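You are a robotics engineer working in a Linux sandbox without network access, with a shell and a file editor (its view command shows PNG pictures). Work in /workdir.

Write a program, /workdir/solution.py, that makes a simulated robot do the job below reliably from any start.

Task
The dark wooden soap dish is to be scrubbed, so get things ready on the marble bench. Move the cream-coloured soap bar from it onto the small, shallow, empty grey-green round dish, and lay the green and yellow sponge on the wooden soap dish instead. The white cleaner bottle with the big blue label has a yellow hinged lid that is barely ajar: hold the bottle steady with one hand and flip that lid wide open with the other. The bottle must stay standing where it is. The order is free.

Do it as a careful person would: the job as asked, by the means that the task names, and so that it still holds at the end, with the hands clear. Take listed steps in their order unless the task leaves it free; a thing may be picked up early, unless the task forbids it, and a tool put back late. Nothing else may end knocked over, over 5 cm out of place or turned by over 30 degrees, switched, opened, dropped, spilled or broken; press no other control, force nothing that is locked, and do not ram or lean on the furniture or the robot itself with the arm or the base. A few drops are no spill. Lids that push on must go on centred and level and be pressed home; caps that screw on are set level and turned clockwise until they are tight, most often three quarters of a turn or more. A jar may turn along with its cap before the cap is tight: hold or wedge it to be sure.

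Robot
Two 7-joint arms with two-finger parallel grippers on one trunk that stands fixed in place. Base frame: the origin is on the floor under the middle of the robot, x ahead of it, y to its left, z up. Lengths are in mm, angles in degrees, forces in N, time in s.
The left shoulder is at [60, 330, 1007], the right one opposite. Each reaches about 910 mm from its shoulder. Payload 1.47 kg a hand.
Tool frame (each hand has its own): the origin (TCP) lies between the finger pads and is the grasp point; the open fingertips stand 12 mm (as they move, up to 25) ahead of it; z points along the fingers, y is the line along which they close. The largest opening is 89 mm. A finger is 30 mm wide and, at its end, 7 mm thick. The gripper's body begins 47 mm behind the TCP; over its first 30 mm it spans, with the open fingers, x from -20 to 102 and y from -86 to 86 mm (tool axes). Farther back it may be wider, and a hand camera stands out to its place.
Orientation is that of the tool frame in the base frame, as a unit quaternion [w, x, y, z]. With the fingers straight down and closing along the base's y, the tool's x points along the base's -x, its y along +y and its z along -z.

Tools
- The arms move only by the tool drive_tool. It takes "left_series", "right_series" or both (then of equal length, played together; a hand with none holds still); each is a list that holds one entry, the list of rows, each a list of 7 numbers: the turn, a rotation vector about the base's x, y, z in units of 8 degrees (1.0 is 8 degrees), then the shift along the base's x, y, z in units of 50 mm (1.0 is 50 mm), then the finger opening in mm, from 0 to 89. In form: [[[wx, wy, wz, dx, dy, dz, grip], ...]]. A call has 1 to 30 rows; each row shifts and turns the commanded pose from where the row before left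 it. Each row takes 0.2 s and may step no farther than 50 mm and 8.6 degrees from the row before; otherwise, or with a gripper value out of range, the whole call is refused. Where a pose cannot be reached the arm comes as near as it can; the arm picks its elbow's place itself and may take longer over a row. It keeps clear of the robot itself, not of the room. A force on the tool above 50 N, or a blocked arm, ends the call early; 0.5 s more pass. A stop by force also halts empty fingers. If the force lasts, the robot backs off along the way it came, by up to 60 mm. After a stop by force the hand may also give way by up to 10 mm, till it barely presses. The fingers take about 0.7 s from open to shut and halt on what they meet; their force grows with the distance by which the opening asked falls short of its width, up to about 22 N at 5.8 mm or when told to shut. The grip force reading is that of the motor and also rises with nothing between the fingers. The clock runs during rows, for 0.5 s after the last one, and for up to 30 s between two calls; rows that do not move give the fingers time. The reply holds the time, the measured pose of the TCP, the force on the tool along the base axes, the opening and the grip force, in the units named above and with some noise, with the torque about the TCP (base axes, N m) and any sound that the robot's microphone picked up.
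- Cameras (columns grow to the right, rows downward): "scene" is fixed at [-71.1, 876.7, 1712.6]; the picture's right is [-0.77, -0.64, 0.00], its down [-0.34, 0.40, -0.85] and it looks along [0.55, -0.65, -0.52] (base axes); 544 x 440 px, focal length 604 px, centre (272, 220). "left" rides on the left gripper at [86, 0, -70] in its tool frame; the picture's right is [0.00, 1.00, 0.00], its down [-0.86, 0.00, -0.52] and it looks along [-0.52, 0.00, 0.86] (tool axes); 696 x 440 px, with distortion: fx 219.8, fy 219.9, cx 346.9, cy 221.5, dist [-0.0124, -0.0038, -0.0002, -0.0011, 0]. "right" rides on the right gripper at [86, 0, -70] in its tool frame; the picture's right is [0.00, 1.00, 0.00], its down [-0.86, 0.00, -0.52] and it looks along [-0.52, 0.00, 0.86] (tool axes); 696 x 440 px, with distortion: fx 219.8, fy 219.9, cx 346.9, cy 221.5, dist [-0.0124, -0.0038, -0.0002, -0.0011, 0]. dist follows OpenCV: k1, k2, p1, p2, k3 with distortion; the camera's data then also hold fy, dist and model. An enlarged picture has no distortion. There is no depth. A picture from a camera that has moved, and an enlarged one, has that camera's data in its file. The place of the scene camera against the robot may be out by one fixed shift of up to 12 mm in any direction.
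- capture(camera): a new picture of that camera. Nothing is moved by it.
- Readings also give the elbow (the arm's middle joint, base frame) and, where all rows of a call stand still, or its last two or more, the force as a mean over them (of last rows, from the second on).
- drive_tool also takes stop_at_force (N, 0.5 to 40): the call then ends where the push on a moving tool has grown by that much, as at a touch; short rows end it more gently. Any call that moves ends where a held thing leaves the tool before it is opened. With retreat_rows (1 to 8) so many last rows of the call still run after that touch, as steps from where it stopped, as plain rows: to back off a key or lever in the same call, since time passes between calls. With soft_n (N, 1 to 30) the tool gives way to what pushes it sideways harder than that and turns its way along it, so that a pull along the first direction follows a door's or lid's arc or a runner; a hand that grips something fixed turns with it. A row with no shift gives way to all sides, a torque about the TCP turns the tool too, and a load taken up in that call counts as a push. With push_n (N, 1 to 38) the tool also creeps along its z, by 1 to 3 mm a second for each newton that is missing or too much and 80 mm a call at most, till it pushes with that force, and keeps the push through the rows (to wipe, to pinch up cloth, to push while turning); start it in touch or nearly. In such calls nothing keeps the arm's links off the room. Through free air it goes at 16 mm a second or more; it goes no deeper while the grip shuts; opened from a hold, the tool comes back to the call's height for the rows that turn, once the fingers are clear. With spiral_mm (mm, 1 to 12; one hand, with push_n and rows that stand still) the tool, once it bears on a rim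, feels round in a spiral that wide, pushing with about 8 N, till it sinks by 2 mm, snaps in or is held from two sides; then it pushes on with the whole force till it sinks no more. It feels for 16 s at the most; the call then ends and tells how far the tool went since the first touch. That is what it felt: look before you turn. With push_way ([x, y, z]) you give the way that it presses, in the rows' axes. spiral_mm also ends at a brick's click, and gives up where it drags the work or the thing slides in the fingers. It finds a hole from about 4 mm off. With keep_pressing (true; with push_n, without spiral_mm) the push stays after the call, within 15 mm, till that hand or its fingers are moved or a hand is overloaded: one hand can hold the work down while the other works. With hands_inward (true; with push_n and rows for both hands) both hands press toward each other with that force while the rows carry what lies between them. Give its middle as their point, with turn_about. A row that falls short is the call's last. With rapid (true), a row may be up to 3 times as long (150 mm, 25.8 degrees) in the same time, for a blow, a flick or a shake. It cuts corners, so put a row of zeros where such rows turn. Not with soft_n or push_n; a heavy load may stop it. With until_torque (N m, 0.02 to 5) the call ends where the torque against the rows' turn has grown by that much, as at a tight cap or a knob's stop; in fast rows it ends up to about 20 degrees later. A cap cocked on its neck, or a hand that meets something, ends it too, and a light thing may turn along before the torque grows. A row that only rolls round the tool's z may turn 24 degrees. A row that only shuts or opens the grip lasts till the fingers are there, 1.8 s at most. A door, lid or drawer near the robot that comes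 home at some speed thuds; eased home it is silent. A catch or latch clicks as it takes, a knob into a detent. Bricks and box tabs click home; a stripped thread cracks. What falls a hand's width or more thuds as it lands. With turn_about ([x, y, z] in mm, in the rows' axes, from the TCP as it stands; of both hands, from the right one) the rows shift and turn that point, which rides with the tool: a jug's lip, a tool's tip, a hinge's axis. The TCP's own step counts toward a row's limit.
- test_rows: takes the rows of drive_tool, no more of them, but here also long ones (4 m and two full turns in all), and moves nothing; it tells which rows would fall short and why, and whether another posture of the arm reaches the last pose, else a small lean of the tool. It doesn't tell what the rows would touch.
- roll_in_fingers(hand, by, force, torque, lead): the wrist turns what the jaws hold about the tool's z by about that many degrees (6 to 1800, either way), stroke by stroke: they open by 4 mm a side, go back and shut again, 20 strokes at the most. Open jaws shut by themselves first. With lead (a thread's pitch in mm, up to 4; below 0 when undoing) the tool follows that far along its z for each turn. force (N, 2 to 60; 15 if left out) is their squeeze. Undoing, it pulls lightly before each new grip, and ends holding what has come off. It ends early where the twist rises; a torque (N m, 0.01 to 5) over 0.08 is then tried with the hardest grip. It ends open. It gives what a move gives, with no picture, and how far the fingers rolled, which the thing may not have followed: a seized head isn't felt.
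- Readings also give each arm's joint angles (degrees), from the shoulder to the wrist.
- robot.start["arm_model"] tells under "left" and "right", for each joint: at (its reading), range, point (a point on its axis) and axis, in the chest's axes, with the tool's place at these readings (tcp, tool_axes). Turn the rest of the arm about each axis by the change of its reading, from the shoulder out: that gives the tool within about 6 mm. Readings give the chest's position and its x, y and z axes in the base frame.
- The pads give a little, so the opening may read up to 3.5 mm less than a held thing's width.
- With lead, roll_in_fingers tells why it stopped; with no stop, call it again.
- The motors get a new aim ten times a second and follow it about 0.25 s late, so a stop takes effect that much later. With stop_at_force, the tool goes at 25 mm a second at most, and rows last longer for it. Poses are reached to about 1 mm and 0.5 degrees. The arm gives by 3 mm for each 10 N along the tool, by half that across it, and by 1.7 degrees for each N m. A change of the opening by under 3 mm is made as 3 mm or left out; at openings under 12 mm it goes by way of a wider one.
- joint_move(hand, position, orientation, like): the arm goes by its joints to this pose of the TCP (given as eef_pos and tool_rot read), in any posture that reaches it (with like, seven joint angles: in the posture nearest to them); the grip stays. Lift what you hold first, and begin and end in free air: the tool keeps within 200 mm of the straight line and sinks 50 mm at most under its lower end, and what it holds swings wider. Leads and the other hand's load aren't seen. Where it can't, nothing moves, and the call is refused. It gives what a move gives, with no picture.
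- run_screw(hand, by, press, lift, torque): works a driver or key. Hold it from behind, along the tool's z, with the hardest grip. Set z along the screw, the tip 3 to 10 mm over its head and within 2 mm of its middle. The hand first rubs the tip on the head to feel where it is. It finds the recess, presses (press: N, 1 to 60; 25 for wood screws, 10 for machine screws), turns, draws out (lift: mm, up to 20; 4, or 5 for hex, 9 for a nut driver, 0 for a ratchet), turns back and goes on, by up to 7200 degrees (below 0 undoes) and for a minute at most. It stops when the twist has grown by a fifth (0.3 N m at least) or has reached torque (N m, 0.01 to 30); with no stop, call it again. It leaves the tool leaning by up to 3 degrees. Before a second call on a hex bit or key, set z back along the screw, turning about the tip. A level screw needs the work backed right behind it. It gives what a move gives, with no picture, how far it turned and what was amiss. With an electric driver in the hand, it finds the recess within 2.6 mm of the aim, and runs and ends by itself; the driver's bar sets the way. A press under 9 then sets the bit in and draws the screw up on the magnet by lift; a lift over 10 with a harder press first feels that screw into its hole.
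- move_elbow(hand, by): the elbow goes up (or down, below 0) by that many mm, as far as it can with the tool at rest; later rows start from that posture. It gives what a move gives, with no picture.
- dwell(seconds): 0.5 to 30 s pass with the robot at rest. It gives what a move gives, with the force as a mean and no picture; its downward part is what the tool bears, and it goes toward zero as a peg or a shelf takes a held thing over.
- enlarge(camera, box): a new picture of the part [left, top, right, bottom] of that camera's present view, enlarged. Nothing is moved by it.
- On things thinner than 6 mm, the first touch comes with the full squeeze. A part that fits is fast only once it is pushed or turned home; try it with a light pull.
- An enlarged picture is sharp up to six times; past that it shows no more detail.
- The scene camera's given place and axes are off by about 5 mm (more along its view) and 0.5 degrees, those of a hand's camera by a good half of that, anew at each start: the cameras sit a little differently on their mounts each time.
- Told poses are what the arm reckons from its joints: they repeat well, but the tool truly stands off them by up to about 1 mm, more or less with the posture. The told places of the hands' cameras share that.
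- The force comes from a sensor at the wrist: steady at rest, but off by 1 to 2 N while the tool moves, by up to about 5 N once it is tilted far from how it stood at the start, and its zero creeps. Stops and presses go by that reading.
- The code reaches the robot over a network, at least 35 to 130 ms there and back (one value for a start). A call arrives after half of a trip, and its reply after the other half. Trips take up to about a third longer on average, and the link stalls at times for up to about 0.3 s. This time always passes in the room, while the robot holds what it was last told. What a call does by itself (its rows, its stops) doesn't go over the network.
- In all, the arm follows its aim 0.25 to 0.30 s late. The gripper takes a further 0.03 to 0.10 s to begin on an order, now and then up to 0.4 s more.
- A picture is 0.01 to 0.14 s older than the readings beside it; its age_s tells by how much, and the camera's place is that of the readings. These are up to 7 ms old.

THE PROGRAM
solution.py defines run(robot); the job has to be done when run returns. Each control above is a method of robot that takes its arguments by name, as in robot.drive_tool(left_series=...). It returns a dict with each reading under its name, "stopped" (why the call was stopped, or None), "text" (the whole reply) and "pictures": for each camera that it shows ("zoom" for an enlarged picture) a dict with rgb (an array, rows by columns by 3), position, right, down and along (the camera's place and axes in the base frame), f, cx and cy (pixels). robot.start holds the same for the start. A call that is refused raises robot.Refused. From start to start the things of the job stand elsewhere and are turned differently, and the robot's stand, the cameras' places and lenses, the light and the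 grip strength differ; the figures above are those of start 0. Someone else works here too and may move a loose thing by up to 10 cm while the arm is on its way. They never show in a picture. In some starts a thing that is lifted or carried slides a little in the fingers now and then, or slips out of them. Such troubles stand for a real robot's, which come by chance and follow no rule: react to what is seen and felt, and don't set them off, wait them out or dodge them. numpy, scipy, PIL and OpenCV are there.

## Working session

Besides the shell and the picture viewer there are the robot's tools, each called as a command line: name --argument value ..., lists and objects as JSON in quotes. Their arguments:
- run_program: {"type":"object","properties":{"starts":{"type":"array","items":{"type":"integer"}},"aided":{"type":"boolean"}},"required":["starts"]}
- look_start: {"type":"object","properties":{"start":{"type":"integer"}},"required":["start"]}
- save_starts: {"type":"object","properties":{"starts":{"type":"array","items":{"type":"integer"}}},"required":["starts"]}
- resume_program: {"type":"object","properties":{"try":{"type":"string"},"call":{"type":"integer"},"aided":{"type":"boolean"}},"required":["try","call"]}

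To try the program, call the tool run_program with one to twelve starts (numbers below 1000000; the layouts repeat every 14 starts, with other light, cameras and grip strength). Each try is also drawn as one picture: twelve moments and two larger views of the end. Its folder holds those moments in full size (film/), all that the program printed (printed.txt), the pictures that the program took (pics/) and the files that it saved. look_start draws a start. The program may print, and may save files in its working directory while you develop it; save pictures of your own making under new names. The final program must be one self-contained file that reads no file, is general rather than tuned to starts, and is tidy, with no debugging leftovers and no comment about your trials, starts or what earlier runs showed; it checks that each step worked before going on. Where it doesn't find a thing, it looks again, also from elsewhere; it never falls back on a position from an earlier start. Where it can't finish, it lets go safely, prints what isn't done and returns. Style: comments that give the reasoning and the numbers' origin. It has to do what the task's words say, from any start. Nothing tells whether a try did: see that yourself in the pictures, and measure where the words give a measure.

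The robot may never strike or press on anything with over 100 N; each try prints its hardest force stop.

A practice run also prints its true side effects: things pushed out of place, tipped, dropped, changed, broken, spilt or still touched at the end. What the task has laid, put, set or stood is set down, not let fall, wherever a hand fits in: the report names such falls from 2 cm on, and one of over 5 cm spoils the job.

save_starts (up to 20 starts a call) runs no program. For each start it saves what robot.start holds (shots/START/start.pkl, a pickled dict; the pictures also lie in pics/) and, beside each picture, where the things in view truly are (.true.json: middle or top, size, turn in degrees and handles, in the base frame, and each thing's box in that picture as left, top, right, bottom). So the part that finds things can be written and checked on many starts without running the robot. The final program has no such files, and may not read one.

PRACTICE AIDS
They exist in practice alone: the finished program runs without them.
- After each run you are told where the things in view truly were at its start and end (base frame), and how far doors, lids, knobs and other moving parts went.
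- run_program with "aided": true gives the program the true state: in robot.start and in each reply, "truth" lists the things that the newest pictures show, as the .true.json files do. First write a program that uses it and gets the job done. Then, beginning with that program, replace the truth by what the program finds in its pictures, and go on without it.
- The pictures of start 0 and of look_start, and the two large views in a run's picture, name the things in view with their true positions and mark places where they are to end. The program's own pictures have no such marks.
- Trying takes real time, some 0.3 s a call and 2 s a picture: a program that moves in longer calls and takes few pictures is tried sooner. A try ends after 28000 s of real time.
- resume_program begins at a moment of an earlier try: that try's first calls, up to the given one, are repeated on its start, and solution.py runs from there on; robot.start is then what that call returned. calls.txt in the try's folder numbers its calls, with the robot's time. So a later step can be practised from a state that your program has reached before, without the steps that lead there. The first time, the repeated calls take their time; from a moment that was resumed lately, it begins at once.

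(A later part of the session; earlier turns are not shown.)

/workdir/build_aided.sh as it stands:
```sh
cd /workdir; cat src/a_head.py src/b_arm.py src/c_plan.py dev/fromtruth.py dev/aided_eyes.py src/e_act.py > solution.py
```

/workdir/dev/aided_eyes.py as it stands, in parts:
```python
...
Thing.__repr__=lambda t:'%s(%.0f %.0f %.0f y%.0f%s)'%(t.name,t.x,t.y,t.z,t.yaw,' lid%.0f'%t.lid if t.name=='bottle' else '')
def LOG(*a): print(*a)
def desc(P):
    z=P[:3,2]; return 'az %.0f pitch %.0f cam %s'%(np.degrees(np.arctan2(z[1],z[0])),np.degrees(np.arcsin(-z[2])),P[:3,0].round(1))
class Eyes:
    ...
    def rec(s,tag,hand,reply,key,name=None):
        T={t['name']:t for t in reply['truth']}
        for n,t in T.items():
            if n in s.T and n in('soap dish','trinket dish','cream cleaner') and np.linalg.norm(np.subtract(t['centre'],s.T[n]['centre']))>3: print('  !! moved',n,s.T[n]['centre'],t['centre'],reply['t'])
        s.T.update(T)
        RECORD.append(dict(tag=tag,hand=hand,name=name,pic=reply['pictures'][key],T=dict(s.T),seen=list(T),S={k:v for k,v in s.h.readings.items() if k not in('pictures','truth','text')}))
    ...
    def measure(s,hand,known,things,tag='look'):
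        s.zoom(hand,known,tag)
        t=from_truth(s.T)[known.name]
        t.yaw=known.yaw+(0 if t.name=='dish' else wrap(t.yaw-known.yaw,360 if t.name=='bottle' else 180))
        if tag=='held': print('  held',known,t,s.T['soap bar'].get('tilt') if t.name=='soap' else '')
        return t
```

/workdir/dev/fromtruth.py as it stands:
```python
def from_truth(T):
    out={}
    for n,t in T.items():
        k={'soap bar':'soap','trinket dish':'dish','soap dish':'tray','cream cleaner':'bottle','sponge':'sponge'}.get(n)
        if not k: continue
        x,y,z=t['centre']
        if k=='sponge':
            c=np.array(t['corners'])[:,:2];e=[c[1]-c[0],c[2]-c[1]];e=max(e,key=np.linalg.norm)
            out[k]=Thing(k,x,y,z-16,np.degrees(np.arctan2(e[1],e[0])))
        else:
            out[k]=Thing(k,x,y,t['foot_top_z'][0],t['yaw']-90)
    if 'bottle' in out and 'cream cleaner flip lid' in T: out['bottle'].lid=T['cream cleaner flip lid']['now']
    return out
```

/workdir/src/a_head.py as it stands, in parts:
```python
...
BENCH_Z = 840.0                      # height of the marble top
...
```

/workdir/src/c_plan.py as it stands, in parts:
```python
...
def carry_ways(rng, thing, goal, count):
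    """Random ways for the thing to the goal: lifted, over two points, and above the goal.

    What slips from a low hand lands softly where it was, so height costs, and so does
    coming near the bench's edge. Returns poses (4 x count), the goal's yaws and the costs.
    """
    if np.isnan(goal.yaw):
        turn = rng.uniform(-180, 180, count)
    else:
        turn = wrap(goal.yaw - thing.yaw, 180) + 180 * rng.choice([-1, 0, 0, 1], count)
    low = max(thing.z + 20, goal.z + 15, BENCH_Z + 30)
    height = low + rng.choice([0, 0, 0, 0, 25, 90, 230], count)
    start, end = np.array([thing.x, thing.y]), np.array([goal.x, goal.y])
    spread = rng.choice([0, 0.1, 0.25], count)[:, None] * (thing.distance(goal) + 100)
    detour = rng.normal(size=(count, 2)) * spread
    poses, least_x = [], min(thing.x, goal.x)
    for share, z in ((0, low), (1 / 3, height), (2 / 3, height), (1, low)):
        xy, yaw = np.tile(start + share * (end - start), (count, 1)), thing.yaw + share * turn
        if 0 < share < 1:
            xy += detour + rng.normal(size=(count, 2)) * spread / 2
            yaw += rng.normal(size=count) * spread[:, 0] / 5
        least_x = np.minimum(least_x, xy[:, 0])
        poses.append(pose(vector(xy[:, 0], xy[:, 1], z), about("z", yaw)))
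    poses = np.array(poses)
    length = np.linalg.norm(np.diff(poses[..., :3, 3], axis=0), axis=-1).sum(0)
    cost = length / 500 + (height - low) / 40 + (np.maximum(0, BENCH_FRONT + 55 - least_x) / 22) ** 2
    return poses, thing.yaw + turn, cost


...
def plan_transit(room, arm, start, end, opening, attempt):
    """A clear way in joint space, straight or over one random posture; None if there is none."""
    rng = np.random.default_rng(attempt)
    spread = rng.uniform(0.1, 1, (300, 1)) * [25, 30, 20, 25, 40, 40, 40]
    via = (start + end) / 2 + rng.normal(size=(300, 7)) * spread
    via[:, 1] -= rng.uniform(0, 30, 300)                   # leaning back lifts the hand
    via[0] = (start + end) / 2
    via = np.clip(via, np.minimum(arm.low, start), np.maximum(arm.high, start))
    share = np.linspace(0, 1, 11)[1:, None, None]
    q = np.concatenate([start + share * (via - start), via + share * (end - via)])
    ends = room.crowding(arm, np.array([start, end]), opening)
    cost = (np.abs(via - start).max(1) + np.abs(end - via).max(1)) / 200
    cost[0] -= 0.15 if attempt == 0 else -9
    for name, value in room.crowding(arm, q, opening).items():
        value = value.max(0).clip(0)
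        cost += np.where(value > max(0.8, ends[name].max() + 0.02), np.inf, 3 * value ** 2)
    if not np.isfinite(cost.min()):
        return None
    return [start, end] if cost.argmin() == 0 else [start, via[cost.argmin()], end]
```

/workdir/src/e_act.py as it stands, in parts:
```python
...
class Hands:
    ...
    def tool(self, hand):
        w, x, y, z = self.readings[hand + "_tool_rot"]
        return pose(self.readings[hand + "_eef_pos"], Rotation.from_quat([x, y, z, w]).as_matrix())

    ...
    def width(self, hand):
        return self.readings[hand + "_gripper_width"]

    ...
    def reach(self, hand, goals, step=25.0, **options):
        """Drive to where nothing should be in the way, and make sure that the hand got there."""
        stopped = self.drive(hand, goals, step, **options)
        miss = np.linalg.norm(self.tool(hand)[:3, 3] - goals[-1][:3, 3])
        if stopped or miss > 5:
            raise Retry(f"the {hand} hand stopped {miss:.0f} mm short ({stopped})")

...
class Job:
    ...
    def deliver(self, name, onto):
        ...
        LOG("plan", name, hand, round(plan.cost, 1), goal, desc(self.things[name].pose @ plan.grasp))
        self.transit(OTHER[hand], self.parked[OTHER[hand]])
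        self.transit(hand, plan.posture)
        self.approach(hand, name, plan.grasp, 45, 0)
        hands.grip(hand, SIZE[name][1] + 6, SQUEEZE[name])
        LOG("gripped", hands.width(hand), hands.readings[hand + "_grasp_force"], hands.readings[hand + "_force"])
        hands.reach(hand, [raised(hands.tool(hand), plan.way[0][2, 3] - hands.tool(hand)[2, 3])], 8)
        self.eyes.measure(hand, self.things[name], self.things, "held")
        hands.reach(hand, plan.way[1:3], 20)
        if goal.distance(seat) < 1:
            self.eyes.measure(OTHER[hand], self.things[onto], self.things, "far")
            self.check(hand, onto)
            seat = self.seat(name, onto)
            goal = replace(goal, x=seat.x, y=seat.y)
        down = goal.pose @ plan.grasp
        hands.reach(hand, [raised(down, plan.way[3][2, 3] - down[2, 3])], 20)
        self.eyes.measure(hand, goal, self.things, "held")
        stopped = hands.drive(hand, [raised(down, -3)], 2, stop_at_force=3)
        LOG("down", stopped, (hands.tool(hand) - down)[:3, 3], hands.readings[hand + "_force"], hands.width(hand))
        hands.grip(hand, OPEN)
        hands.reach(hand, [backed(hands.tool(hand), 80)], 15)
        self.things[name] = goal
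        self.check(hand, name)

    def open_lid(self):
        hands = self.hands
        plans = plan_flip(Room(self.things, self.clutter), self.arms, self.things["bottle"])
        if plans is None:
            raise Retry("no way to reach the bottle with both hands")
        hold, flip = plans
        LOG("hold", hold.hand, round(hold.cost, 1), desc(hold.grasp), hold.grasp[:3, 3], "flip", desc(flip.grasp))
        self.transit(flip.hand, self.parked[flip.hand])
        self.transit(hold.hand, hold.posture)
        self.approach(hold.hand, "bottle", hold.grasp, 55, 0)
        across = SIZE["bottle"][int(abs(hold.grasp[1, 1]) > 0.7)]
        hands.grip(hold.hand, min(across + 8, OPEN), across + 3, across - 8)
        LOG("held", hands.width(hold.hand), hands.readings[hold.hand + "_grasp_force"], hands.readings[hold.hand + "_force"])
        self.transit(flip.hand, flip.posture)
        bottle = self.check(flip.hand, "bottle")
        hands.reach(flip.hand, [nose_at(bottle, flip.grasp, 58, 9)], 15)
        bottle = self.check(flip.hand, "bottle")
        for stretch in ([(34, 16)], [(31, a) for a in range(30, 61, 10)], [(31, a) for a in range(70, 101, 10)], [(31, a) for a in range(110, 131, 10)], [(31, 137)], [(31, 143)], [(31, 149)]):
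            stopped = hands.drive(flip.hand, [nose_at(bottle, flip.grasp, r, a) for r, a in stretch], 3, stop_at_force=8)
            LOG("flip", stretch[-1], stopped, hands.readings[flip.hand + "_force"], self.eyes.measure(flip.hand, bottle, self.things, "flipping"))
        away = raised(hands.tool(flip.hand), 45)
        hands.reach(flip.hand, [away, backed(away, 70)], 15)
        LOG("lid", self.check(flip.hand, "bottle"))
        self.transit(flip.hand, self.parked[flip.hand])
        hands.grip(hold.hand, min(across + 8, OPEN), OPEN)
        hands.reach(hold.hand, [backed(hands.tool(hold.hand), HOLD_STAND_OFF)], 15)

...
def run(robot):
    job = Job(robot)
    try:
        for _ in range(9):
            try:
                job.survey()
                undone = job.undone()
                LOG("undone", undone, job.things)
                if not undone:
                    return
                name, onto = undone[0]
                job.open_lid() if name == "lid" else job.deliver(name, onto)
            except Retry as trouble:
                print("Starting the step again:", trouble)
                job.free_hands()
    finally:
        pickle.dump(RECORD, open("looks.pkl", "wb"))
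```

run_program --starts '[2]' --aided true

```text
start 2: the program ran to its end; ended at 151 s after 118 calls; force stops 0; side effects: none; picture: runs/012_start2/film.png
truly, at the start (base frame, mm): soap bar middle [630.0, -150.0, 862.0], turned 0.0 degrees; trinket dish middle [790.0, -220.0, 850.0], turned 61.0 degrees; sponge middle [564.0, 215.0, 856.0]; soap dish middle [630.0, -150.0, 845.0], turned 0.0 degrees; cream cleaner middle [759.0, 141.0, 943.0], turned -74.0 degrees; cream cleaner flip lid middle [761.0, 142.0, 1057.0], turned to 20.0 degrees (shut 0.0, open 150.0)
truly, at the end (base frame, mm): soap bar middle [790.0, -220.0, 877.0], turned -36.0 degrees; trinket dish middle [790.0, -220.0, 850.0], turned 61.0 degrees; sponge middle [629.0, -149.0, 861.0]; soap dish middle [630.0, -150.0, 845.0], turned 0.0 degrees; cream cleaner middle [759.0, 141.0, 943.0], turned -74.0 degrees; cream cleaner flip lid middle [797.0, 152.0, 1054.0], turned to 150.0 degrees (shut 0.0, open 150.0)
truly, parts that move: cream cleaner flip lid turns from 0 (shut) to 150 (open) degrees: 20 at the start, 19.9 to 150 on the way, 150 at the end; dial turns from 0 (shut) to 355 (open) degrees: 0 at the start, 0 to 0 on the way, 0 at the end; brush button slides from 0 (shut) to 2 (open) mm: -0 at the start, -0 to -0 on the way, -0 at the end; top middle drawer slides from 0 (shut) to 380 (open) mm: 0 at the start, 0 to 0 on the way, 0 at the end; top right drawer slides from 0 (shut) to 380 (open) mm: 0 at the start, 0 to 0 on the way, 0 at the end; steamer switch slides from 0 (shut) to 12 (open) mm: 0 at the start, 0 to 0 on the way, 0 at the end; top left drawer slides from 0 (shut) to 380 (open) mm: 0 at the start, 0 to 0 on the way, 0 at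 the end; lighter trigger slides from 0 (shut) to 5 (open) mm: -0 at the start, -0 to -0 on the way, -0 at the end
 -1.0, 122.0, -20.0, 56.0, 31.0], [32.0, -46.0, -35.0, 123.0, -18.0, 52.0, -9.0]]
transit right 0 [[26.0, -34.0, -1.0, 122.0, -20.0, 56.0, 31.0], [25.0, 37.0, 35.0, 76.0, -30.0, 55.0, 26.0]]
gripped 47.2 6.1 [-0.3, -0.3, 3.2]
  held sponge(564 215 840 y-142) sponge(565 216 861 y-142) 
  held sponge(630 -150 845 y-90) sponge(630 -148 864 y-90) 
down stopped in row 13 (right hand): the force on the tool changed by as much as was asked; the commanded pose now lies on the row's line, as far along as the tool got [-0.5  0.3  4.8] [0.1, 0.1, 2.2] 46.8
transit left 0 [[30.0, -46.0, -34.0, 123.0, -16.0, 52.0, -10.0], [25.0, -34.0, 0.0, 122.0, -19.0, 56.0, 30.0]]
transit right 0 [[-40.0, 36.0, 63.0, 94.0, -14.0, 63.0, -68.0], [25.0, -34.0, 0.0, 122.0, -19.0, 56.0, 30.0]]
undone [('lid', None)] {'soap': soap(790 -220 860 y-126), 'dish': dish(790 -220 840 y-29), 'sponge': sponge(629 -149 845 y-90), 'tray': tray(630 -150 840 y-90), 'bottle': bottle(759 141 840 y-164 lid20)}
hold right 8.6 az 180 pitch 15 cam [ 0.3  0.  -1. ] [ 7.5 -0.  90. ] flip az 135 pitch 33 cam [0.5 0.8 0.3]
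transit left 0 [[26.0, -34.0, -1.0, 122.0, -20.0, 56.0, 31.0], [32.0, -46.0, -35.0, 123.0, -18.0, 52.0, -9.0]]
transit right 0 [[26.0, -34.0, -1.0, 122.0, -20.0, 56.0, 31.0], [12.0, 34.0, 35.0, 101.0, -134.0, 43.0, -50.0]]
held 79.2 22.3 [0.1, 0.6, 0.4]
transit left 0 [[30.0, -46.0, -34.0, 123.0, -17.0, 52.0, -10.0], [50.0, 5.0, -35.0, 109.0, 53.0, 16.0, -126.0]]
flip (34, 16) None [-0.1, -0.1, -0.2] bottle(759 141 840 y-164 lid21)
flip (31, 60) None [0.0, 0.1, 0.1] bottle(759 141 840 y-164 lid62)
flip (31, 100) None [0.1, -0.2, 0.2] bottle(759 141 840 y-164 lid99)
flip (31, 130) None [0.0, -0.1, -0.1] bottle(759 141 840 y-164 lid133)
flip (31, 137) None [0.1, 0.0, 0.1] bottle(759 141 840 y-164 lid141)
flip (31, 143) None [-0.1, 0.1, 0.1] bottle(759 141 840 y-164 lid149)
flip (31, 149) None [-1.2, -1.0, 2.6] bottle(759 141 840 y-164 lid150)
lid bottle(759 141 840 y-164 lid150)
transit left 0 [[39.0, 19.0, -36.0, 85.0, 54.0, 33.0, -123.0], [32.0, -46.0, -35.0, 123.0, -18.0, 52.0, -9.0]]
transit left 0 [[30.0, -46.0, -34.0, 123.0, -16.0, 52.0, -11.0], [25.0, -34.0, 0.0, 122.0, -19.0, 56.0, 30.0]]
transit right 0 [[14.0, 34.0, 32.0, 101.0, -134.0, 42.0, -49.0], [25.0, -34.0, 0.0, 122.0, -19.0, 56.0, 30.0]]
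undone [] {'soap': soap(790 -220 860 y-126), 'dish': dish(790 -220 840 y-29), 'sponge': sponge(629 -149 845 y-90), 'tray': tray(630 -150 840 y-90), 'bottle': bottle(759 141 840 y-164 lid150)}
```

View /workdir/runs/012_start2/film.png

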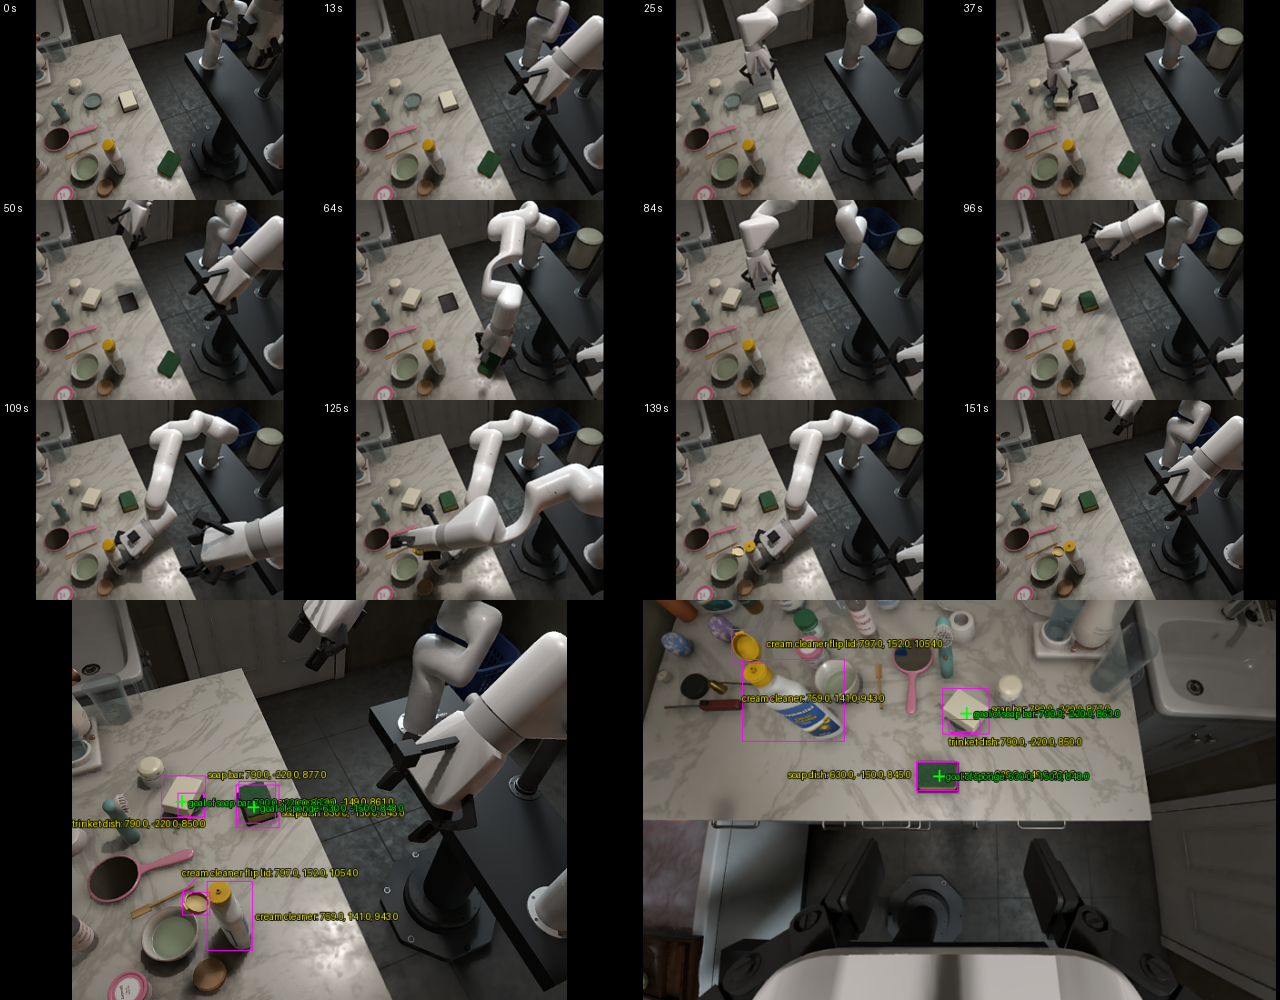

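```bash
cd /workdir && head -12 runs/012_start2/printed.txt | cut -c1-250; ls runs/012_start2; head -30 runs/012_start2/calls.txt | cut -c1-200
```

```text
transit left 0 [[45.0, -15.0, -3.0, 74.0, -1.0, 121.0, -138.0], [60.0, -77.0, -27.0, 79.0, -6.0, 61.0, -71.0], [25.0, -34.0, 0.0, 122.0, -19.0, 56.0, 30.0]]
refused [ 60.3 -77.2 -27.4  79.4  -5.7  60.5 -71.1] it found no way there; nothing moved
transit left 1 [[53.0, -46.0, -15.0, 77.0, -3.0, 91.0, -105.0], [44.0, -60.0, -1.0, 96.0, -18.0, 70.0, -39.0], [25.0, -34.0, 0.0, 122.0, -19.0, 56.0, 30.0]]
transit right 0 [[40.0, -6.0, 5.0, 68.0, 1.0, 118.0, -135.0], [25.0, -34.0, 0.0, 122.0, -19.0, 56.0, 30.0]]
undone [('soap', 'dish'), ('sponge', 'tray'), ('lid', None)] {'soap': soap(630 -150 845 y-90), 'dish': dish(790 -220 840 y-29), 'sponge': sponge(564 215 840 y-142), 'tray': tray(630 -150 840 y-90), 'bottle': bottle(759 141 840 y-164 lid20)}
plan soap right 0.9 soap(790 -220 860 y-126) az 90 pitch 70 cam [-0.   0.9  0.3]
transit left 0 [[26.0, -34.0, -1.0, 122.0, -20.0, 56.0, 30.0], [32.0, -46.0, -35.0, 123.0, -18.0, 52.0, -9.0]]
transit right 0 [[26.0, -34.0, -1.0, 122.0, -19.0, 56.0, 31.0], [7.0, 20.0, 0.0, 91.0, 22.0, 68.0, -91.0]]
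gripped 68.0 28.1 [0.1, 0.3, 0.8]
  held soap(630 -150 845 y-90) soap(630 -150 874 y-90) 0
  held soap(790 -220 860 y-126) soap(790 -220 864 y-126) 5
down stopped in row 4 (right hand): the force on the tool changed by as much as was asked; the commanded pose now lies on the row's line, as far along as the tool got [ 0.1  0.1 12.6] [-0.1, 0.4, -0.9] 68.0
calls.txt
film
film.png
looks.pkl
pics
printed.txt
solution.py
1 1.7 s joint_move
2 3.4 s joint_move
3 4.9 s joint_move
4 6.4 s joint_move
5 7.9 s joint_move
6 9.6 s joint_move
7 11.1 s joint_move
8 12.5 s joint_move
9 14.0 s joint_move
10 15.6 s joint_move
11 15.7 s capture
12 15.7 s capture
13 15.9 s enlarge
14 16.0 s enlarge
15 19.2 s joint_move
16 20.9 s joint_move
17 22.4 s joint_move
18 23.9 s joint_move
19 25.3 s joint_move
20 25.4 s enlarge
21 28.9 s drive_tool
22 29.0 s enlarge
23 31.6 s drive_tool
24 33.3 s drive_tool
25 35.0 s drive_tool
26 35.1 s enlarge
27 37.2 s drive_tool
28 37.3 s enlarge
29 37.4 s enlarge
30 38.8 s drive_tool
```

```bash
cd /workdir && python - <<'E'
import re
p='dev/aided_eyes.py';s=open(p).read()
s=s.replace("def LOG(*a): print(*a)","def LOG(*a):\n    with open('log.txt','a') as f: print(*a,file=f)")
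s=s.replace("print('  !! moved'","LOG('  !! moved'").replace("if tag=='held': print('  held',known,t,s.T['soap bar'].get('tilt') if t.name=='soap' else '')",
"if tag=='held': LOG('  held',t,'in tool',(np.linalg.inv(s.h.tool(hand))@np.r_[s.T['soap bar' if t.name=='soap' else 'sponge']['centre'],1])[:3],s.T['soap bar'].get('tilt') if t.name=='soap' else '',s.h.width(hand))")
s=s.replace("('soap dish','trinket dish','cream cleaner') and","('soap dish','trinket dish','cream cleaner','soap bar','sponge') and tag in('look','survey','surveyzoom') and")
open(p,'w').write(s)
p='src/e_act.py';s=open(p).read()
s=s.replace('''                print("Starting the step again:", trouble)''','''                print("Starting the step again:", trouble)
                LOG("RETRY", job.hands.readings["t"], trouble)''')
s=s.replace('''        hands.reach(hand, plan.way[1:3], 20)
''','''        hands.reach(hand, plan.way[1:3], 20)
        self.eyes.measure(hand, replace(goal, x=hands.tool(hand)[0, 3], y=hands.tool(hand)[1, 3], z=880), self.things, "held")
''')
s=s.replace('LOG("down", stopped,','LOG("down", bool(stopped),')
s=s.replace("[(31, 143)], [(31, 149)]","[(31, 143)]")
open(p,'w').write(s)
p='src/c_plan.py';s=open(p).read()
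s=s.replace("low = max(thing.z + 20, goal.z + 15, BENCH_Z + 30)","low = max(thing.z + 25, goal.z + 25, BENCH_Z + 30)")
s=s.replace("""    via[:, 1] -= rng.uniform(0, 30, 300)                   # leaning back lifts the hand
""","""    via[:, 1] = np.maximum(via[:, 1] - rng.uniform(0, 30, 300), -50)   # leaning back lifts the hand
""")
s=s.replace("""        cost += np.where(value > max(0.8, ends[name].max() + 0.02), np.inf, 3 * value ** 2)""",
"""        given = max(ends[name].max(), 0)
        cost += np.where(value > max(0.8, given + 0.02), np.inf, 3 * np.maximum(value, given) ** 2)""")
open(p,'w').write(s)
E
sh build_aided.sh
```

```text
(no output)
```

run_program --starts '[0,1,3,4,5,6,7]' --aided true

```text
start 0: the program crashed; ended at 45 s after 34 calls; force stops 0; side effects: none; picture: runs/013_start0/film.png
truly, at the start (base frame, mm): soap bar middle [630.0, -200.0, 862.0], turned 0.0 degrees; trinket dish middle [760.0, -220.0, 850.0], turned 0.0 degrees; sponge middle [652.0, 312.0, 856.0]; soap dish middle [630.0, -200.0, 845.0], turned 0.0 degrees; cream cleaner middle [665.0, 6.0, 943.0], turned -136.0 degrees; cream cleaner flip lid middle [667.0, 4.0, 1057.0], turned to 20.0 degrees (shut 0.0, open 150.0)
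truly, at the end (base frame, mm): soap bar middle [762.0, -221.0, 877.0], turned -52.0 degrees; trinket dish middle [760.0, -220.0, 850.0], turned 0.0 degrees; sponge middle [652.0, 312.0, 856.0]; soap dish middle [630.0, -200.0, 845.0], turned 0.0 degrees; cream cleaner middle [665.0, 6.0, 943.0], turned -136.0 degrees; cream cleaner flip lid middle [667.0, 4.0, 1057.0], turned to 20.0 degrees (shut 0.0, open 150.0); brush button middle [912.0, -220.0, 909.0], slid to -0.0 (shut 0.0, open 2.0); cleansing brush middle [923.0, -220.0, 916.0], turned 0.0 degrees; dial middle [850.0, -380.0, 888.0], turned to 0.0 degrees (shut 0.0, open 355.0); kitchen timer middle [850.0, -380.0, 857.0], turned -90.0 degrees; hand mirror middle [920.0, -125.0, 846.0], turned 0.0 degrees; mask spatula middle [890.0, -35.0, 844.0], turned 8.0 degrees; top middle drawer middle [720.0, -36.0, 708.0], slid to 0.0 (shut 0.0, open 380.0); mask bowl middle [880.0, 60.0, 865.0], turned 0.0 degrees; charging dock middle [1070.0, -260.0, 857.0], turned 0.0 degrees; top right drawer middle [720.0, -499.0, 708.0], slid to 0.0 (shut 0.0, open 380.0)
truly, parts that move: cream cleaner flip lid turns from 0 (shut) to 150 (open) degrees: 20 at the start, 20 to 20 on the way, 20 at the end; brush button slides from 0 (shut) to 2 (open) mm: -0 at the start, -0 to -0 on the way, -0 at the end; dial turns from 0 (shut) to 355 (open) degrees: 0 at the start, 0 to 0 on the way, 0 at the end; top middle drawer slides from 0 (shut) to 380 (open) mm: 0 at the start, 0 to 0 on the way, 0 at the end; top right drawer slides from 0 (shut) to 380 (open) mm: 0 at the start, 0 to 0 on the way, 0 at the end
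Traceback (most recent call last):
  File "solution.py", line 848, in run
    job.open_lid() if name == "lid" else job.deliver(name, onto)
                                         ~~~~~~~~~~~^^^^^^^^^^^^
  File "solution.py", line 795, in deliver
    self.check(hand, name)
    ~~~~~~~~~~^^^^^^^^^^^^
  File "solution.py", line 745, in check
    seen = self.eyes.measure(hand, known, self.things)
  File "solution.py", line 618, in measure
    s.zoom(hand,known,tag)
    ~~~~~~^^^^^^^^^^^^^^^^
  File "solution.py", line 611, in zoom
    s.rec(tag,hand,s.h.call('enlarge',camera=hand,box=box),'zoom',known.name)
    ~~~~~^^^^^^^^^^^^^^^^^^^^^^^^^^^^^^^^^^^^^^^^^^^^^^^^^^^^^^^^^^^^^^^^^^^^
  File "solution.py", line 600, in rec
    if n in s.T and n in('soap dish','trinket dish','cream cleaner','soap bar','sponge') and tag in('look','survey','surveyzoom') and np.linalg.norm(np.subtract(t['centre'],s.T[n]['centre']))>3: LOG('  !! moved',n,s.T[n]['centre'],t['centre'],reply['t'])
                                                                                                                                                                                                                                                   ~~~~~^^^^^
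KeyError: 't'

start 1: the program crashed; ended at 44 s after 35 calls; force stops 0; side effects: none; picture: runs/013_start1/film.png
truly, at the start (base frame, mm): soap bar middle [680.0, -200.0, 862.0], turned 0.0 degrees; trinket dish middle [817.0, -279.0, 850.0], turned -10.0 degrees; sponge middle [671.0, 310.0, 856.0]; soap dish middle [680.0, -200.0, 845.0], turned 0.0 degrees; cream cleaner middle [702.0, 47.0, 943.0], turned -85.0 degrees; cream cleaner flip lid middle [704.0, 47.0, 1057.0], turned to 20.0 degrees (shut 0.0, open 150.0)
truly, at the end (base frame, mm): soap bar middle [818.0, -279.0, 877.0], turned -66.0 degrees; trinket dish middle [817.0, -279.0, 850.0], turned -10.0 degrees; sponge middle [671.0, 310.0, 856.0]; soap dish middle [680.0, -200.0, 845.0], turned 0.0 degrees; cream cleaner middle [702.0, 47.0, 943.0], turned -85.0 degrees; cream cleaner flip lid middle [704.0, 47.0, 1057.0], turned to 20.0 degrees (shut 0.0, open 150.0); dial middle [900.0, -380.0, 888.0], turned to 0.0 degrees (shut 0.0, open 355.0); kitchen timer middle [900.0, -380.0, 857.0], turned -90.0 degrees; brush button middle [962.0, -220.0, 909.0], slid to -0.0 (shut 0.0, open 2.0); cleansing brush middle [973.0, -220.0, 916.0], turned 0.0 degrees; hand mirror middle [970.0, -125.0, 846.0], turned 0.0 degrees; mask spatula middle [940.0, -35.0, 844.0], turned 8.0 degrees; top right drawer middle [770.0, -499.0, 708.0], slid to 0.0 (shut 0.0, open 380.0); charging dock middle [1120.0, -260.0, 857.0], turned 0.0 degrees; top middle drawer middle [770.0, -36.0, 708.0], slid to 0.0 (shut 0.0, open 380.0); steamer tank middle [1080.0, -520.0, 909.0], turned 0.0 degrees
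truly, parts that move: cream cleaner flip lid turns from 0 (shut) to 150 (open) degrees: 20 at the start, 20 to 20 on the way, 20 at the end; brush button slides from 0 (shut) to 2 (open) mm: -0 at the start, -0 to -0 on the way, -0 at the end; dial turns from 0 (shut) to 355 (open) degrees: 0 at the start, 0 to 0 on the way, 0 at the end; top middle drawer slides from 0 (shut) to 380 (open) mm: 0 at the start, 0 to 0 on the way, 0 at the end; top right drawer slides from 0 (shut) to 380 (open) mm: 0 at the start, 0 to 0 on the way, 0 at the end
Traceback (most recent call last):
  File "solution.py", line 848, in run
    job.open_lid() if name == "lid" else job.deliver(name, onto)
                                         ~~~~~~~~~~~^^^^^^^^^^^^
  File "solution.py", line 795, in deliver
    self.check(hand, name)
    ~~~~~~~~~~^^^^^^^^^^^^
  File "solution.py", line 745, in check
    seen = self.eyes.measure(hand, known, self.things)
  File "solution.py", line 618, in measure
    s.zoom(hand,known,tag)
    ~~~~~~^^^^^^^^^^^^^^^^
  File "solution.py", line 611, in zoom
    s.rec(tag,hand,s.h.call('enlarge',camera=hand,box=box),'zoom',known.name)
    ~~~~~^^^^^^^^^^^^^^^^^^^^^^^^^^^^^^^^^^^^^^^^^^^^^^^^^^^^^^^^^^^^^^^^^^^^
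  File "solution.py", line 600, in rec
    if n in s.T and n in('soap dish','trinket dish','cream cleaner','soap bar','sponge') and tag in('look','survey','surveyzoom') and np.linalg.norm(np.subtract(t['centre'],s.T[n]['centre']))>3: LOG('  !! moved',n,s.T[n]['centre'],t['centre'],reply['t'])
                                                                                                                                                                                                                                                   ~~~~~^^^^^
KeyError: 't'

start 3: the program crashed; ended at 44 s after 36 calls; force stops 0; side effects: none; picture: runs/013_start3/film.png
truly, at the start (base frame, mm): soap bar middle [630.0, -250.0, 862.0], turned 0.0 degrees; trinket dish middle [782.0, -317.0, 850.0], turned 29.0 degrees; sponge middle [641.0, 232.0, 856.0]; soap dish middle [630.0, -250.0, 845.0], turned 0.0 degrees; cream cleaner middle [626.0, -2.0, 943.0], turned 42.0 degrees; cream cleaner flip lid middle [625.0, 0.0, 1057.0], turned to 20.0 degrees (shut 0.0, open 150.0)
truly, at the end (base frame, mm): soap bar middle [783.0, -317.0, 877.0], turned -36.0 degrees; trinket dish middle [782.0, -317.0, 850.0], turned 29.0 degrees; sponge middle [641.0, 232.0, 856.0]; soap dish middle [630.0, -250.0, 845.0], turned 0.0 degrees; cream cleaner middle [626.0, -2.0, 943.0], turned 42.0 degrees; cream cleaner flip lid middle [625.0, 0.0, 1057.0], turned to 20.0 degrees (shut 0.0, open 150.0); dial middle [850.0, -430.0, 888.0], turned to 0.0 degrees (shut 0.0, open 355.0); kitchen timer middle [850.0, -430.0, 857.0], turned -90.0 degrees; brush button middle [912.0, -270.0, 909.0], slid to -0.0 (shut 0.0, open 2.0); cleansing brush middle [923.0, -270.0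, 916.0], turned 0.0 degrees; hand mirror middle [920.0, -175.0, 846.0], turned 0.0 degrees; mask spatula middle [890.0, -85.0, 844.0], turned 8.0 degrees; charging dock middle [1070.0, -310.0, 857.0], turned 0.0 degrees; top right drawer middle [720.0, -549.0, 708.0], slid to 0.0 (shut 0.0, open 380.0); steamer tank middle [1030.0, -570.0, 909.0], turned 0.0 degrees; steamer switch middle [984.0, -616.0, 867.0], slid to 0.0 (shut 0.0, open 12.0)
truly, parts that move: cream cleaner flip lid turns from 0 (shut) to 150 (open) degrees: 20 at the start, 20 to 20 on the way, 20 at the end; brush button slides from 0 (shut) to 2 (open) mm: -0 at the start, -0 to -0 on the way, -0 at the end; dial turns from 0 (shut) to 355 (open) degrees: 0 at the start, 0 to 0 on the way, 0 at the end; top middle drawer slides from 0 (shut) to 380 (open) mm: 0 at the start, 0 to 0 on the way, 0 at the end; top right drawer slides from 0 (shut) to 380 (open) mm: 0 at the start, 0 to 0 on the way, 0 at the end; steamer switch slides from 0 (shut) to 12 (open) mm: 0 at the start, 0 to 0 on the way, 0 at the end
Traceback (most recent call last):
  File "solution.py", line 848, in run
    job.open_lid() if name == "lid" else job.deliver(name, onto)
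                                         ~~~~~~~~~~~^^^^^^^^^^^^
  File "solution.py", line 795, in deliver
    self.check(hand, name)
    ~~~~~~~~~~^^^^^^^^^^^^
  File "solution.py", line 745, in check
    seen = self.eyes.measure(hand, known, self.things)
  File "solution.py", line 618, in measure
    s.zoom(hand,known,tag)
    ~~~~~~^^^^^^^^^^^^^^^^
  File "solution.py", line 611, in zoom
    s.rec(tag,hand,s.h.call('enlarge',camera=hand,box=box),'zoom',known.name)
    ~~~~~^^^^^^^^^^^^^^^^^^^^^^^^^^^^^^^^^^^^^^^^^^^^^^^^^^^^^^^^^^^^^^^^^^^^
  File "solution.py", line 600, in rec
    if n in s.T and n in('soap dish','trinket dish','cream cleaner','soap bar','sponge') and tag in('look','survey','surveyzoom') and np.linalg.norm(np.subtract(t['centre'],s.T[n]['centre']))>3: LOG('  !! moved',n,s.T[n]['centre'],t['centre'],reply['t'])
                                                                                                                                                                                                                                                   ~~~~~^^^^^
KeyError: 't'

start 4: the program crashed; ended at 46 s after 35 calls; force stops 0; side effects: none; picture: runs/013_start4/film.png
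truly, at the start (base frame, mm): soap bar middle [630.0, -200.0, 862.0], turned 0.0 degrees; trinket dish middle [760.0, -220.0, 850.0], turned 0.0 degrees; sponge middle [799.0, 246.0, 856.0]; soap dish middle [630.0, -200.0, 845.0], turned 0.0 degrees; cream cleaner middle [568.0, 111.0, 943.0], turned -9.0 degrees; cream cleaner flip lid middle [568.0, 113.0, 1057.0], turned to 20.0 degrees (shut 0.0, open 150.0)
truly, at the end (base frame, mm): soap bar middle [761.0, -220.0, 877.0], turned -52.0 degrees; trinket dish middle [760.0, -220.0, 850.0], turned 0.0 degrees; sponge middle [799.0, 246.0, 856.0]; soap dish middle [630.0, -200.0, 845.0], turned 0.0 degrees; cream cleaner middle [568.0, 111.0, 943.0], turned -9.0 degrees; cream cleaner flip lid middle [568.0, 113.0, 1057.0], turned to 20.0 degrees (shut 0.0, open 150.0); brush button middle [912.0, -220.0, 909.0], slid to -0.0 (shut 0.0, open 2.0); cleansing brush middle [923.0, -220.0, 916.0], turned 0.0 degrees; dial middle [850.0, -380.0, 888.0], turned to 0.0 degrees (shut 0.0, open 355.0); kitchen timer middle [850.0, -380.0, 857.0], turned -90.0 degrees; hand mirror middle [920.0, -125.0, 846.0], turned 0.0 degrees; mask spatula middle [890.0, -35.0, 844.0], turned 8.0 degrees; top middle drawer middle [720.0, -36.0, 708.0], slid to 0.0 (shut 0.0, open 380.0); mask bowl middle [880.0, 60.0, 865.0], turned 0.0 degrees; charging dock middle [1070.0, -260.0, 857.0], turned 0.0 degrees; top right drawer middle [720.0, -499.0, 708.0], slid to 0.0 (shut 0.0, open 380.0)
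truly, parts that move: cream cleaner flip lid turns from 0 (shut) to 150 (open) degrees: 20 at the start, 20 to 20 on the way, 20 at the end; brush button slides from 0 (shut) to 2 (open) mm: -0 at the start, -0 to -0 on the way, -0 at the end; dial turns from 0 (shut) to 355 (open) degrees: 0 at the start, 0 to 0 on the way, 0 at the end; top middle drawer slides from 0 (shut) to 380 (open) mm: 0 at the start, 0 to 0 on the way, 0 at the end; top right drawer slides from 0 (shut) to 380 (open) mm: 0 at the start, 0 to 0 on the way, 0 at the end
Traceback (most recent call last):
  File "solution.py", line 848, in run
    job.open_lid() if name == "lid" else job.deliver(name, onto)
                                         ~~~~~~~~~~~^^^^^^^^^^^^
  File "solution.py", line 795, in deliver
    self.check(hand, name)
    ~~~~~~~~~~^^^^^^^^^^^^
  File "solution.py", line 745, in check
    seen = self.eyes.measure(hand, known, self.things)
  File "solution.py", line 618, in measure
    s.zoom(hand,known,tag)
    ~~~~~~^^^^^^^^^^^^^^^^
  File "solution.py", line 611, in zoom
    s.rec(tag,hand,s.h.call('enlarge',camera=hand,box=box),'zoom',known.name)
    ~~~~~^^^^^^^^^^^^^^^^^^^^^^^^^^^^^^^^^^^^^^^^^^^^^^^^^^^^^^^^^^^^^^^^^^^^
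  File "solution.py", line 600, in rec
    if n in s.T and n in('soap dish','trinket dish','cream cleaner','soap bar','sponge') and tag in('look','survey','surveyzoom') and np.linalg.norm(np.subtract(t['centre'],s.T[n]['centre']))>3: LOG('  !! moved',n,s.T[n]['centre'],t['centre'],reply['t'])
                                                                                                                                                                                                                                                   ~~~~~^^^^^
KeyError: 't'

start 5: the program crashed; ended at 45 s after 34 calls; force stops 0; side effects: none; picture: runs/013_start5/film.png
truly, at the start (base frame, mm): soap bar middle [630.0, -200.0, 862.0], turned 0.0 degrees; trinket dish middle [819.0, -274.0, 850.0], turned 119.0 degrees; sponge middle [598.0, 82.0, 856.0]; soap dish middle [630.0, -200.0, 845.0], turned 0.0 degrees; cream cleaner middle [695.0, -80.0, 943.0], turned 71.0 degrees; cream cleaner flip lid middle [693.0, -79.0, 1057.0], turned to 20.0 degrees (shut 0.0, open 150.0)
truly, at the end (base frame, mm): soap bar middle [820.0, -273.0, 877.0], turned -66.0 degrees; trinket dish middle [819.0, -274.0, 850.0], turned 119.0 degrees; sponge middle [598.0, 82.0, 856.0]; soap dish middle [630.0, -200.0, 845.0], turned 0.0 degrees; cream cleaner middle [695.0, -80.0, 943.0], turned 71.0 degrees; cream cleaner flip lid middle [693.0, -79.0, 1057.0], turned to 20.0 degrees (shut 0.0, open 150.0); dial middle [850.0, -380.0, 888.0], turned to 0.0 degrees (shut 0.0, open 355.0); brush button middle [912.0, -220.0, 909.0], slid to -0.0 (shut 0.0, open 2.0); cleansing brush middle [923.0, -220.0, 916.0], turned 0.0 degrees; kitchen timer middle [850.0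, -380.0, 857.0], turned -90.0 degrees; hand mirror middle [920.0, -125.0, 846.0], turned 0.0 degrees; mask spatula middle [890.0, -35.0, 844.0], turned 8.0 degrees; charging dock middle [1070.0, -260.0, 857.0], turned 0.0 degrees; steamer tank middle [1030.0, -520.0, 909.0], turned 0.0 degrees; top right drawer middle [720.0, -499.0, 708.0], slid to 0.0 (shut 0.0, open 380.0); steamer switch middle [984.0, -566.0, 867.0], slid to 0.0 (shut 0.0, open 12.0)
truly, parts that move: cream cleaner flip lid turns from 0 (shut) to 150 (open) degrees: 20 at the start, 20 to 20 on the way, 20 at the end; dial turns from 0 (shut) to 355 (open) degrees: 0 at the start, 0 to 0 on the way, 0 at the end; brush button slides from 0 (shut) to 2 (open) mm: -0 at the start, -0 to -0 on the way, -0 at the end; top middle drawer slides from 0 (shut) to 380 (open) mm: 0 at the start, 0 to 0 on the way, 0 at the end; top right drawer slides from 0 (shut) to 380 (open) mm: 0 at the start, 0 to 0 on the way, 0 at the end; steamer switch slides from 0 (shut) to 12 (open) mm: 0 at the start, 0 to 0 on the way, 0 at the end
Traceback (most recent call last):
  File "solution.py", line 848, in run
    job.open_lid() if name == "lid" else job.deliver(name, onto)
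                                         ~~~~~~~~~~~^^^^^^^^^^^^
  File "solution.py", line 795, in deliver
    self.check(hand, name)
    ~~~~~~~~~~^^^^^^^^^^^^
  File "solution.py", line 745, in check
    seen = self.eyes.measure(hand, known, self.things)
  File "solution.py", line 618, in measure
    s.zoom(hand,known,tag)
    ~~~~~~^^^^^^^^^^^^^^^^
  File "solution.py", line 611, in zoom
    s.rec(tag,hand,s.h.call('enlarge',camera=hand,box=box),'zoom',known.name)
    ~~~~~^^^^^^^^^^^^^^^^^^^^^^^^^^^^^^^^^^^^^^^^^^^^^^^^^^^^^^^^^^^^^^^^^^^^
  File "solution.py", line 600, in rec
    if n in s.T and n in('soap dish','trinket dish','cream cleaner','soap bar','sponge') and tag in('look','survey','surveyzoom') and np.linalg.norm(np.subtract(t['centre'],s.T[n]['centre']))>3: LOG('  !! moved',n,s.T[n]['centre'],t['centre'],reply['t'])
                                                                                                                                                                                                                                                   ~~~~~^^^^^
KeyError: 't'

start 6: the program crashed; ended at 46 s after 35 calls; force stops 0; side effects: none; picture: runs/013_start6/film.png
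truly, at the start (base frame, mm): soap bar middle [630.0, 0.0, 862.0], turned 0.0 degrees; trinket dish middle [779.0, -80.0, 850.0], turned 175.0 degrees; sponge middle [600.0, 246.0, 856.0]; soap dish middle [630.0, 0.0, 845.0], turned 0.0 degrees; cream cleaner middle [680.0, 149.0, 943.0], turned -83.0 degrees; cream cleaner flip lid middle [682.0, 149.0, 1057.0], turned to 20.0 degrees (shut 0.0, open 150.0)
truly, at the end (base frame, mm): soap bar middle [779.0, -80.0, 877.0], turned -52.0 degrees; trinket dish middle [779.0, -80.0, 850.0], turned 175.0 degrees; sponge middle [600.0, 246.0, 856.0]; soap dish middle [630.0, 0.0, 845.0], turned 0.0 degrees; cream cleaner middle [680.0, 149.0, 943.0], turned -83.0 degrees; cream cleaner flip lid middle [682.0, 149.0, 1057.0], turned to 20.0 degrees (shut 0.0, open 150.0); dial middle [850.0, -180.0, 888.0], turned to 0.0 degrees (shut 0.0, open 355.0); kitchen timer middle [850.0, -180.0, 857.0], turned -90.0 degrees; brush button middle [912.0, -20.0, 909.0], slid to -0.0 (shut 0.0, open 2.0); cleansing brush middle [923.0, -20.0, 916.0], turned 0.0 degrees; hand mirror middle [920.0, 75.0, 846.0], turned 0.0 degrees; mask spatula middle [890.0, 165.0, 844.0], turned 8.0 degrees; top right drawer middle [720.0, -299.0, 708.0], slid to 0.0 (shut 0.0, open 380.0); charging dock middle [1070.0, -60.0, 857.0], turned 0.0 degrees; steamer tank middle [1030.0, -320.0, 909.0], turned 0.0 degrees; steamer switch middle [984.0, -366.0, 867.0], slid to 0.0 (shut 0.0, open 12.0)
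truly, parts that move: cream cleaner flip lid turns from 0 (shut) to 150 (open) degrees: 20 at the start, 20 to 20 on the way, 20 at the end; dial turns from 0 (shut) to 355 (open) degrees: 0 at the start, 0 to 0 on the way, 0 at the end; brush button slides from 0 (shut) to 2 (open) mm: -0 at the start, -0 to -0 on the way, -0 at the end; top right drawer slides from 0 (shut) to 380 (open) mm: 0 at the start, 0 to 0 on the way, 0 at the end; top middle drawer slides from 0 (shut) to 380 (open) mm: 0 at the start, 0 to 0 on the way, 0 at the end; steamer switch slides from 0 (shut) to 12 (open) mm: 0 at the start, 0 to 0 on the way, 0 at the end
Traceback (most recent call last):
  File "solution.py", line 848, in run
    job.open_lid() if name == "lid" else job.deliver(name, onto)
                                         ~~~~~~~~~~~^^^^^^^^^^^^
  File "solution.py", line 795, in deliver
    self.check(hand, name)
    ~~~~~~~~~~^^^^^^^^^^^^
  File "solution.py", line 745, in check
    seen = self.eyes.measure(hand, known, self.things)
  File "solution.py", line 618, in measure
    s.zoom(hand,known,tag)
    ~~~~~~^^^^^^^^^^^^^^^^
  File "solution.py", line 611, in zoom
    s.rec(tag,hand,s.h.call('enlarge',camera=hand,box=box),'zoom',known.name)
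    ~~~~~^^^^^^^^^^^^^^^^^^^^^^^^^^^^^^^^^^^^^^^^^^^^^^^^^^^^^^^^^^^^^^^^^^^^
  File "solution.py", line 600, in rec
    if n in s.T and n in('soap dish','trinket dish','cream cleaner','soap bar','sponge') and tag in('look','survey','surveyzoom') and np.linalg.norm(np.subtract(t['centre'],s.T[n]['centre']))>3: LOG('  !! moved',n,s.T[n]['centre'],t['centre'],reply['t'])
                                                                                                                                                                                                                                                   ~~~~~^^^^^
KeyError: 't'

start 7: the program crashed; ended at 47 s after 36 calls; force stops 0; side effects: none; picture: runs/013_start7/film.png
truly, at the start (base frame, mm): soap bar middle [630.0, -200.0, 862.0], turned 0.0 degrees; trinket dish middle [761.0, -261.0, 850.0], turned 84.0 degrees; sponge middle [584.0, 247.0, 856.0]; soap dish middle [630.0, -200.0, 845.0], turned 0.0 degrees; cream cleaner middle [771.0, 13.0, 943.0], turned -64.0 degrees; cream cleaner flip lid middle [773.0, 14.0, 1057.0], turned to 20.0 degrees (shut 0.0, open 150.0)
truly, at the end (base frame, mm): soap bar middle [762.0, -262.0, 877.0], turned -48.0 degrees; trinket dish middle [761.0, -261.0, 850.0], turned 84.0 degrees; sponge middle [584.0, 247.0, 856.0]; soap dish middle [630.0, -200.0, 845.0], turned 0.0 degrees; cream cleaner middle [771.0, 13.0, 943.0], turned -64.0 degrees; cream cleaner flip lid middle [773.0, 14.0, 1057.0], turned to 20.0 degrees (shut 0.0, open 150.0); dial middle [850.0, -380.0, 888.0], turned to 0.0 degrees (shut 0.0, open 355.0); brush button middle [912.0, -220.0, 909.0], slid to -0.0 (shut 0.0, open 2.0); kitchen timer middle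 [850.0, -380.0, 857.0], turned -90.0 degrees; cleansing brush middle [923.0, -220.0, 916.0], turned 0.0 degrees; hand mirror middle [920.0, -125.0, 846.0], turned 0.0 degrees; mask spatula middle [890.0, -35.0, 844.0], turned 8.0 degrees; charging dock middle [1070.0, -260.0, 857.0], turned 0.0 degrees; top right drawer middle [720.0, -499.0, 708.0], slid to 0.0 (shut 0.0, open 380.0); top middle drawer middle [720.0, -36.0, 708.0], slid to 0.0 (shut 0.0, open 380.0); mask bowl middle [880.0, 60.0, 865.0], turned 0.0 degrees
truly, parts that move: cream cleaner flip lid turns from 0 (shut) to 150 (open) degrees: 20 at the start, 20 to 20 on the way, 20 at the end; dial turns from 0 (shut) to 355 (open) degrees: 0 at the start, 0 to 0 on the way, 0 at the end; brush button slides from 0 (shut) to 2 (open) mm: -0 at the start, -0 to -0 on the way, -0 at the end; top middle drawer slides from 0 (shut) to 380 (open) mm: 0 at the start, 0 to 0 on the way, 0 at the end; top right drawer slides from 0 (shut) to 380 (open) mm: 0 at the start, 0 to 0 on the way, 0 at the end
Traceback (most recent call last):
  File "solution.py", line 848, in run
    job.open_lid() if name == "lid" else job.deliver(name, onto)
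                                         ~~~~~~~~~~~^^^^^^^^^^^^
  File "solution.py", line 795, in deliver
    self.check(hand, name)
    ~~~~~~~~~~^^^^^^^^^^^^
  File "solution.py", line 745, in check
    seen = self.eyes.measure(hand, known, self.things)
  File "solution.py", line 618, in measure
    s.zoom(hand,known,tag)
    ~~~~~~^^^^^^^^^^^^^^^^
  File "solution.py", line 611, in zoom
    s.rec(tag,hand,s.h.call('enlarge',camera=hand,box=box),'zoom',known.name)
    ~~~~~^^^^^^^^^^^^^^^^^^^^^^^^^^^^^^^^^^^^^^^^^^^^^^^^^^^^^^^^^^^^^^^^^^^^
  File "solution.py", line 600, in rec
    if n in s.T and n in('soap dish','trinket dish','cream cleaner','soap bar','sponge') and tag in('look','survey','surveyzoom') and np.linalg.norm(np.subtract(t['centre'],s.T[n]['centre']))>3: LOG('  !! moved',n,s.T[n]['centre'],t['centre'],reply['t'])
                                                                                                                                                                                                                                                   ~~~~~^^^^^
KeyError: 't'
```

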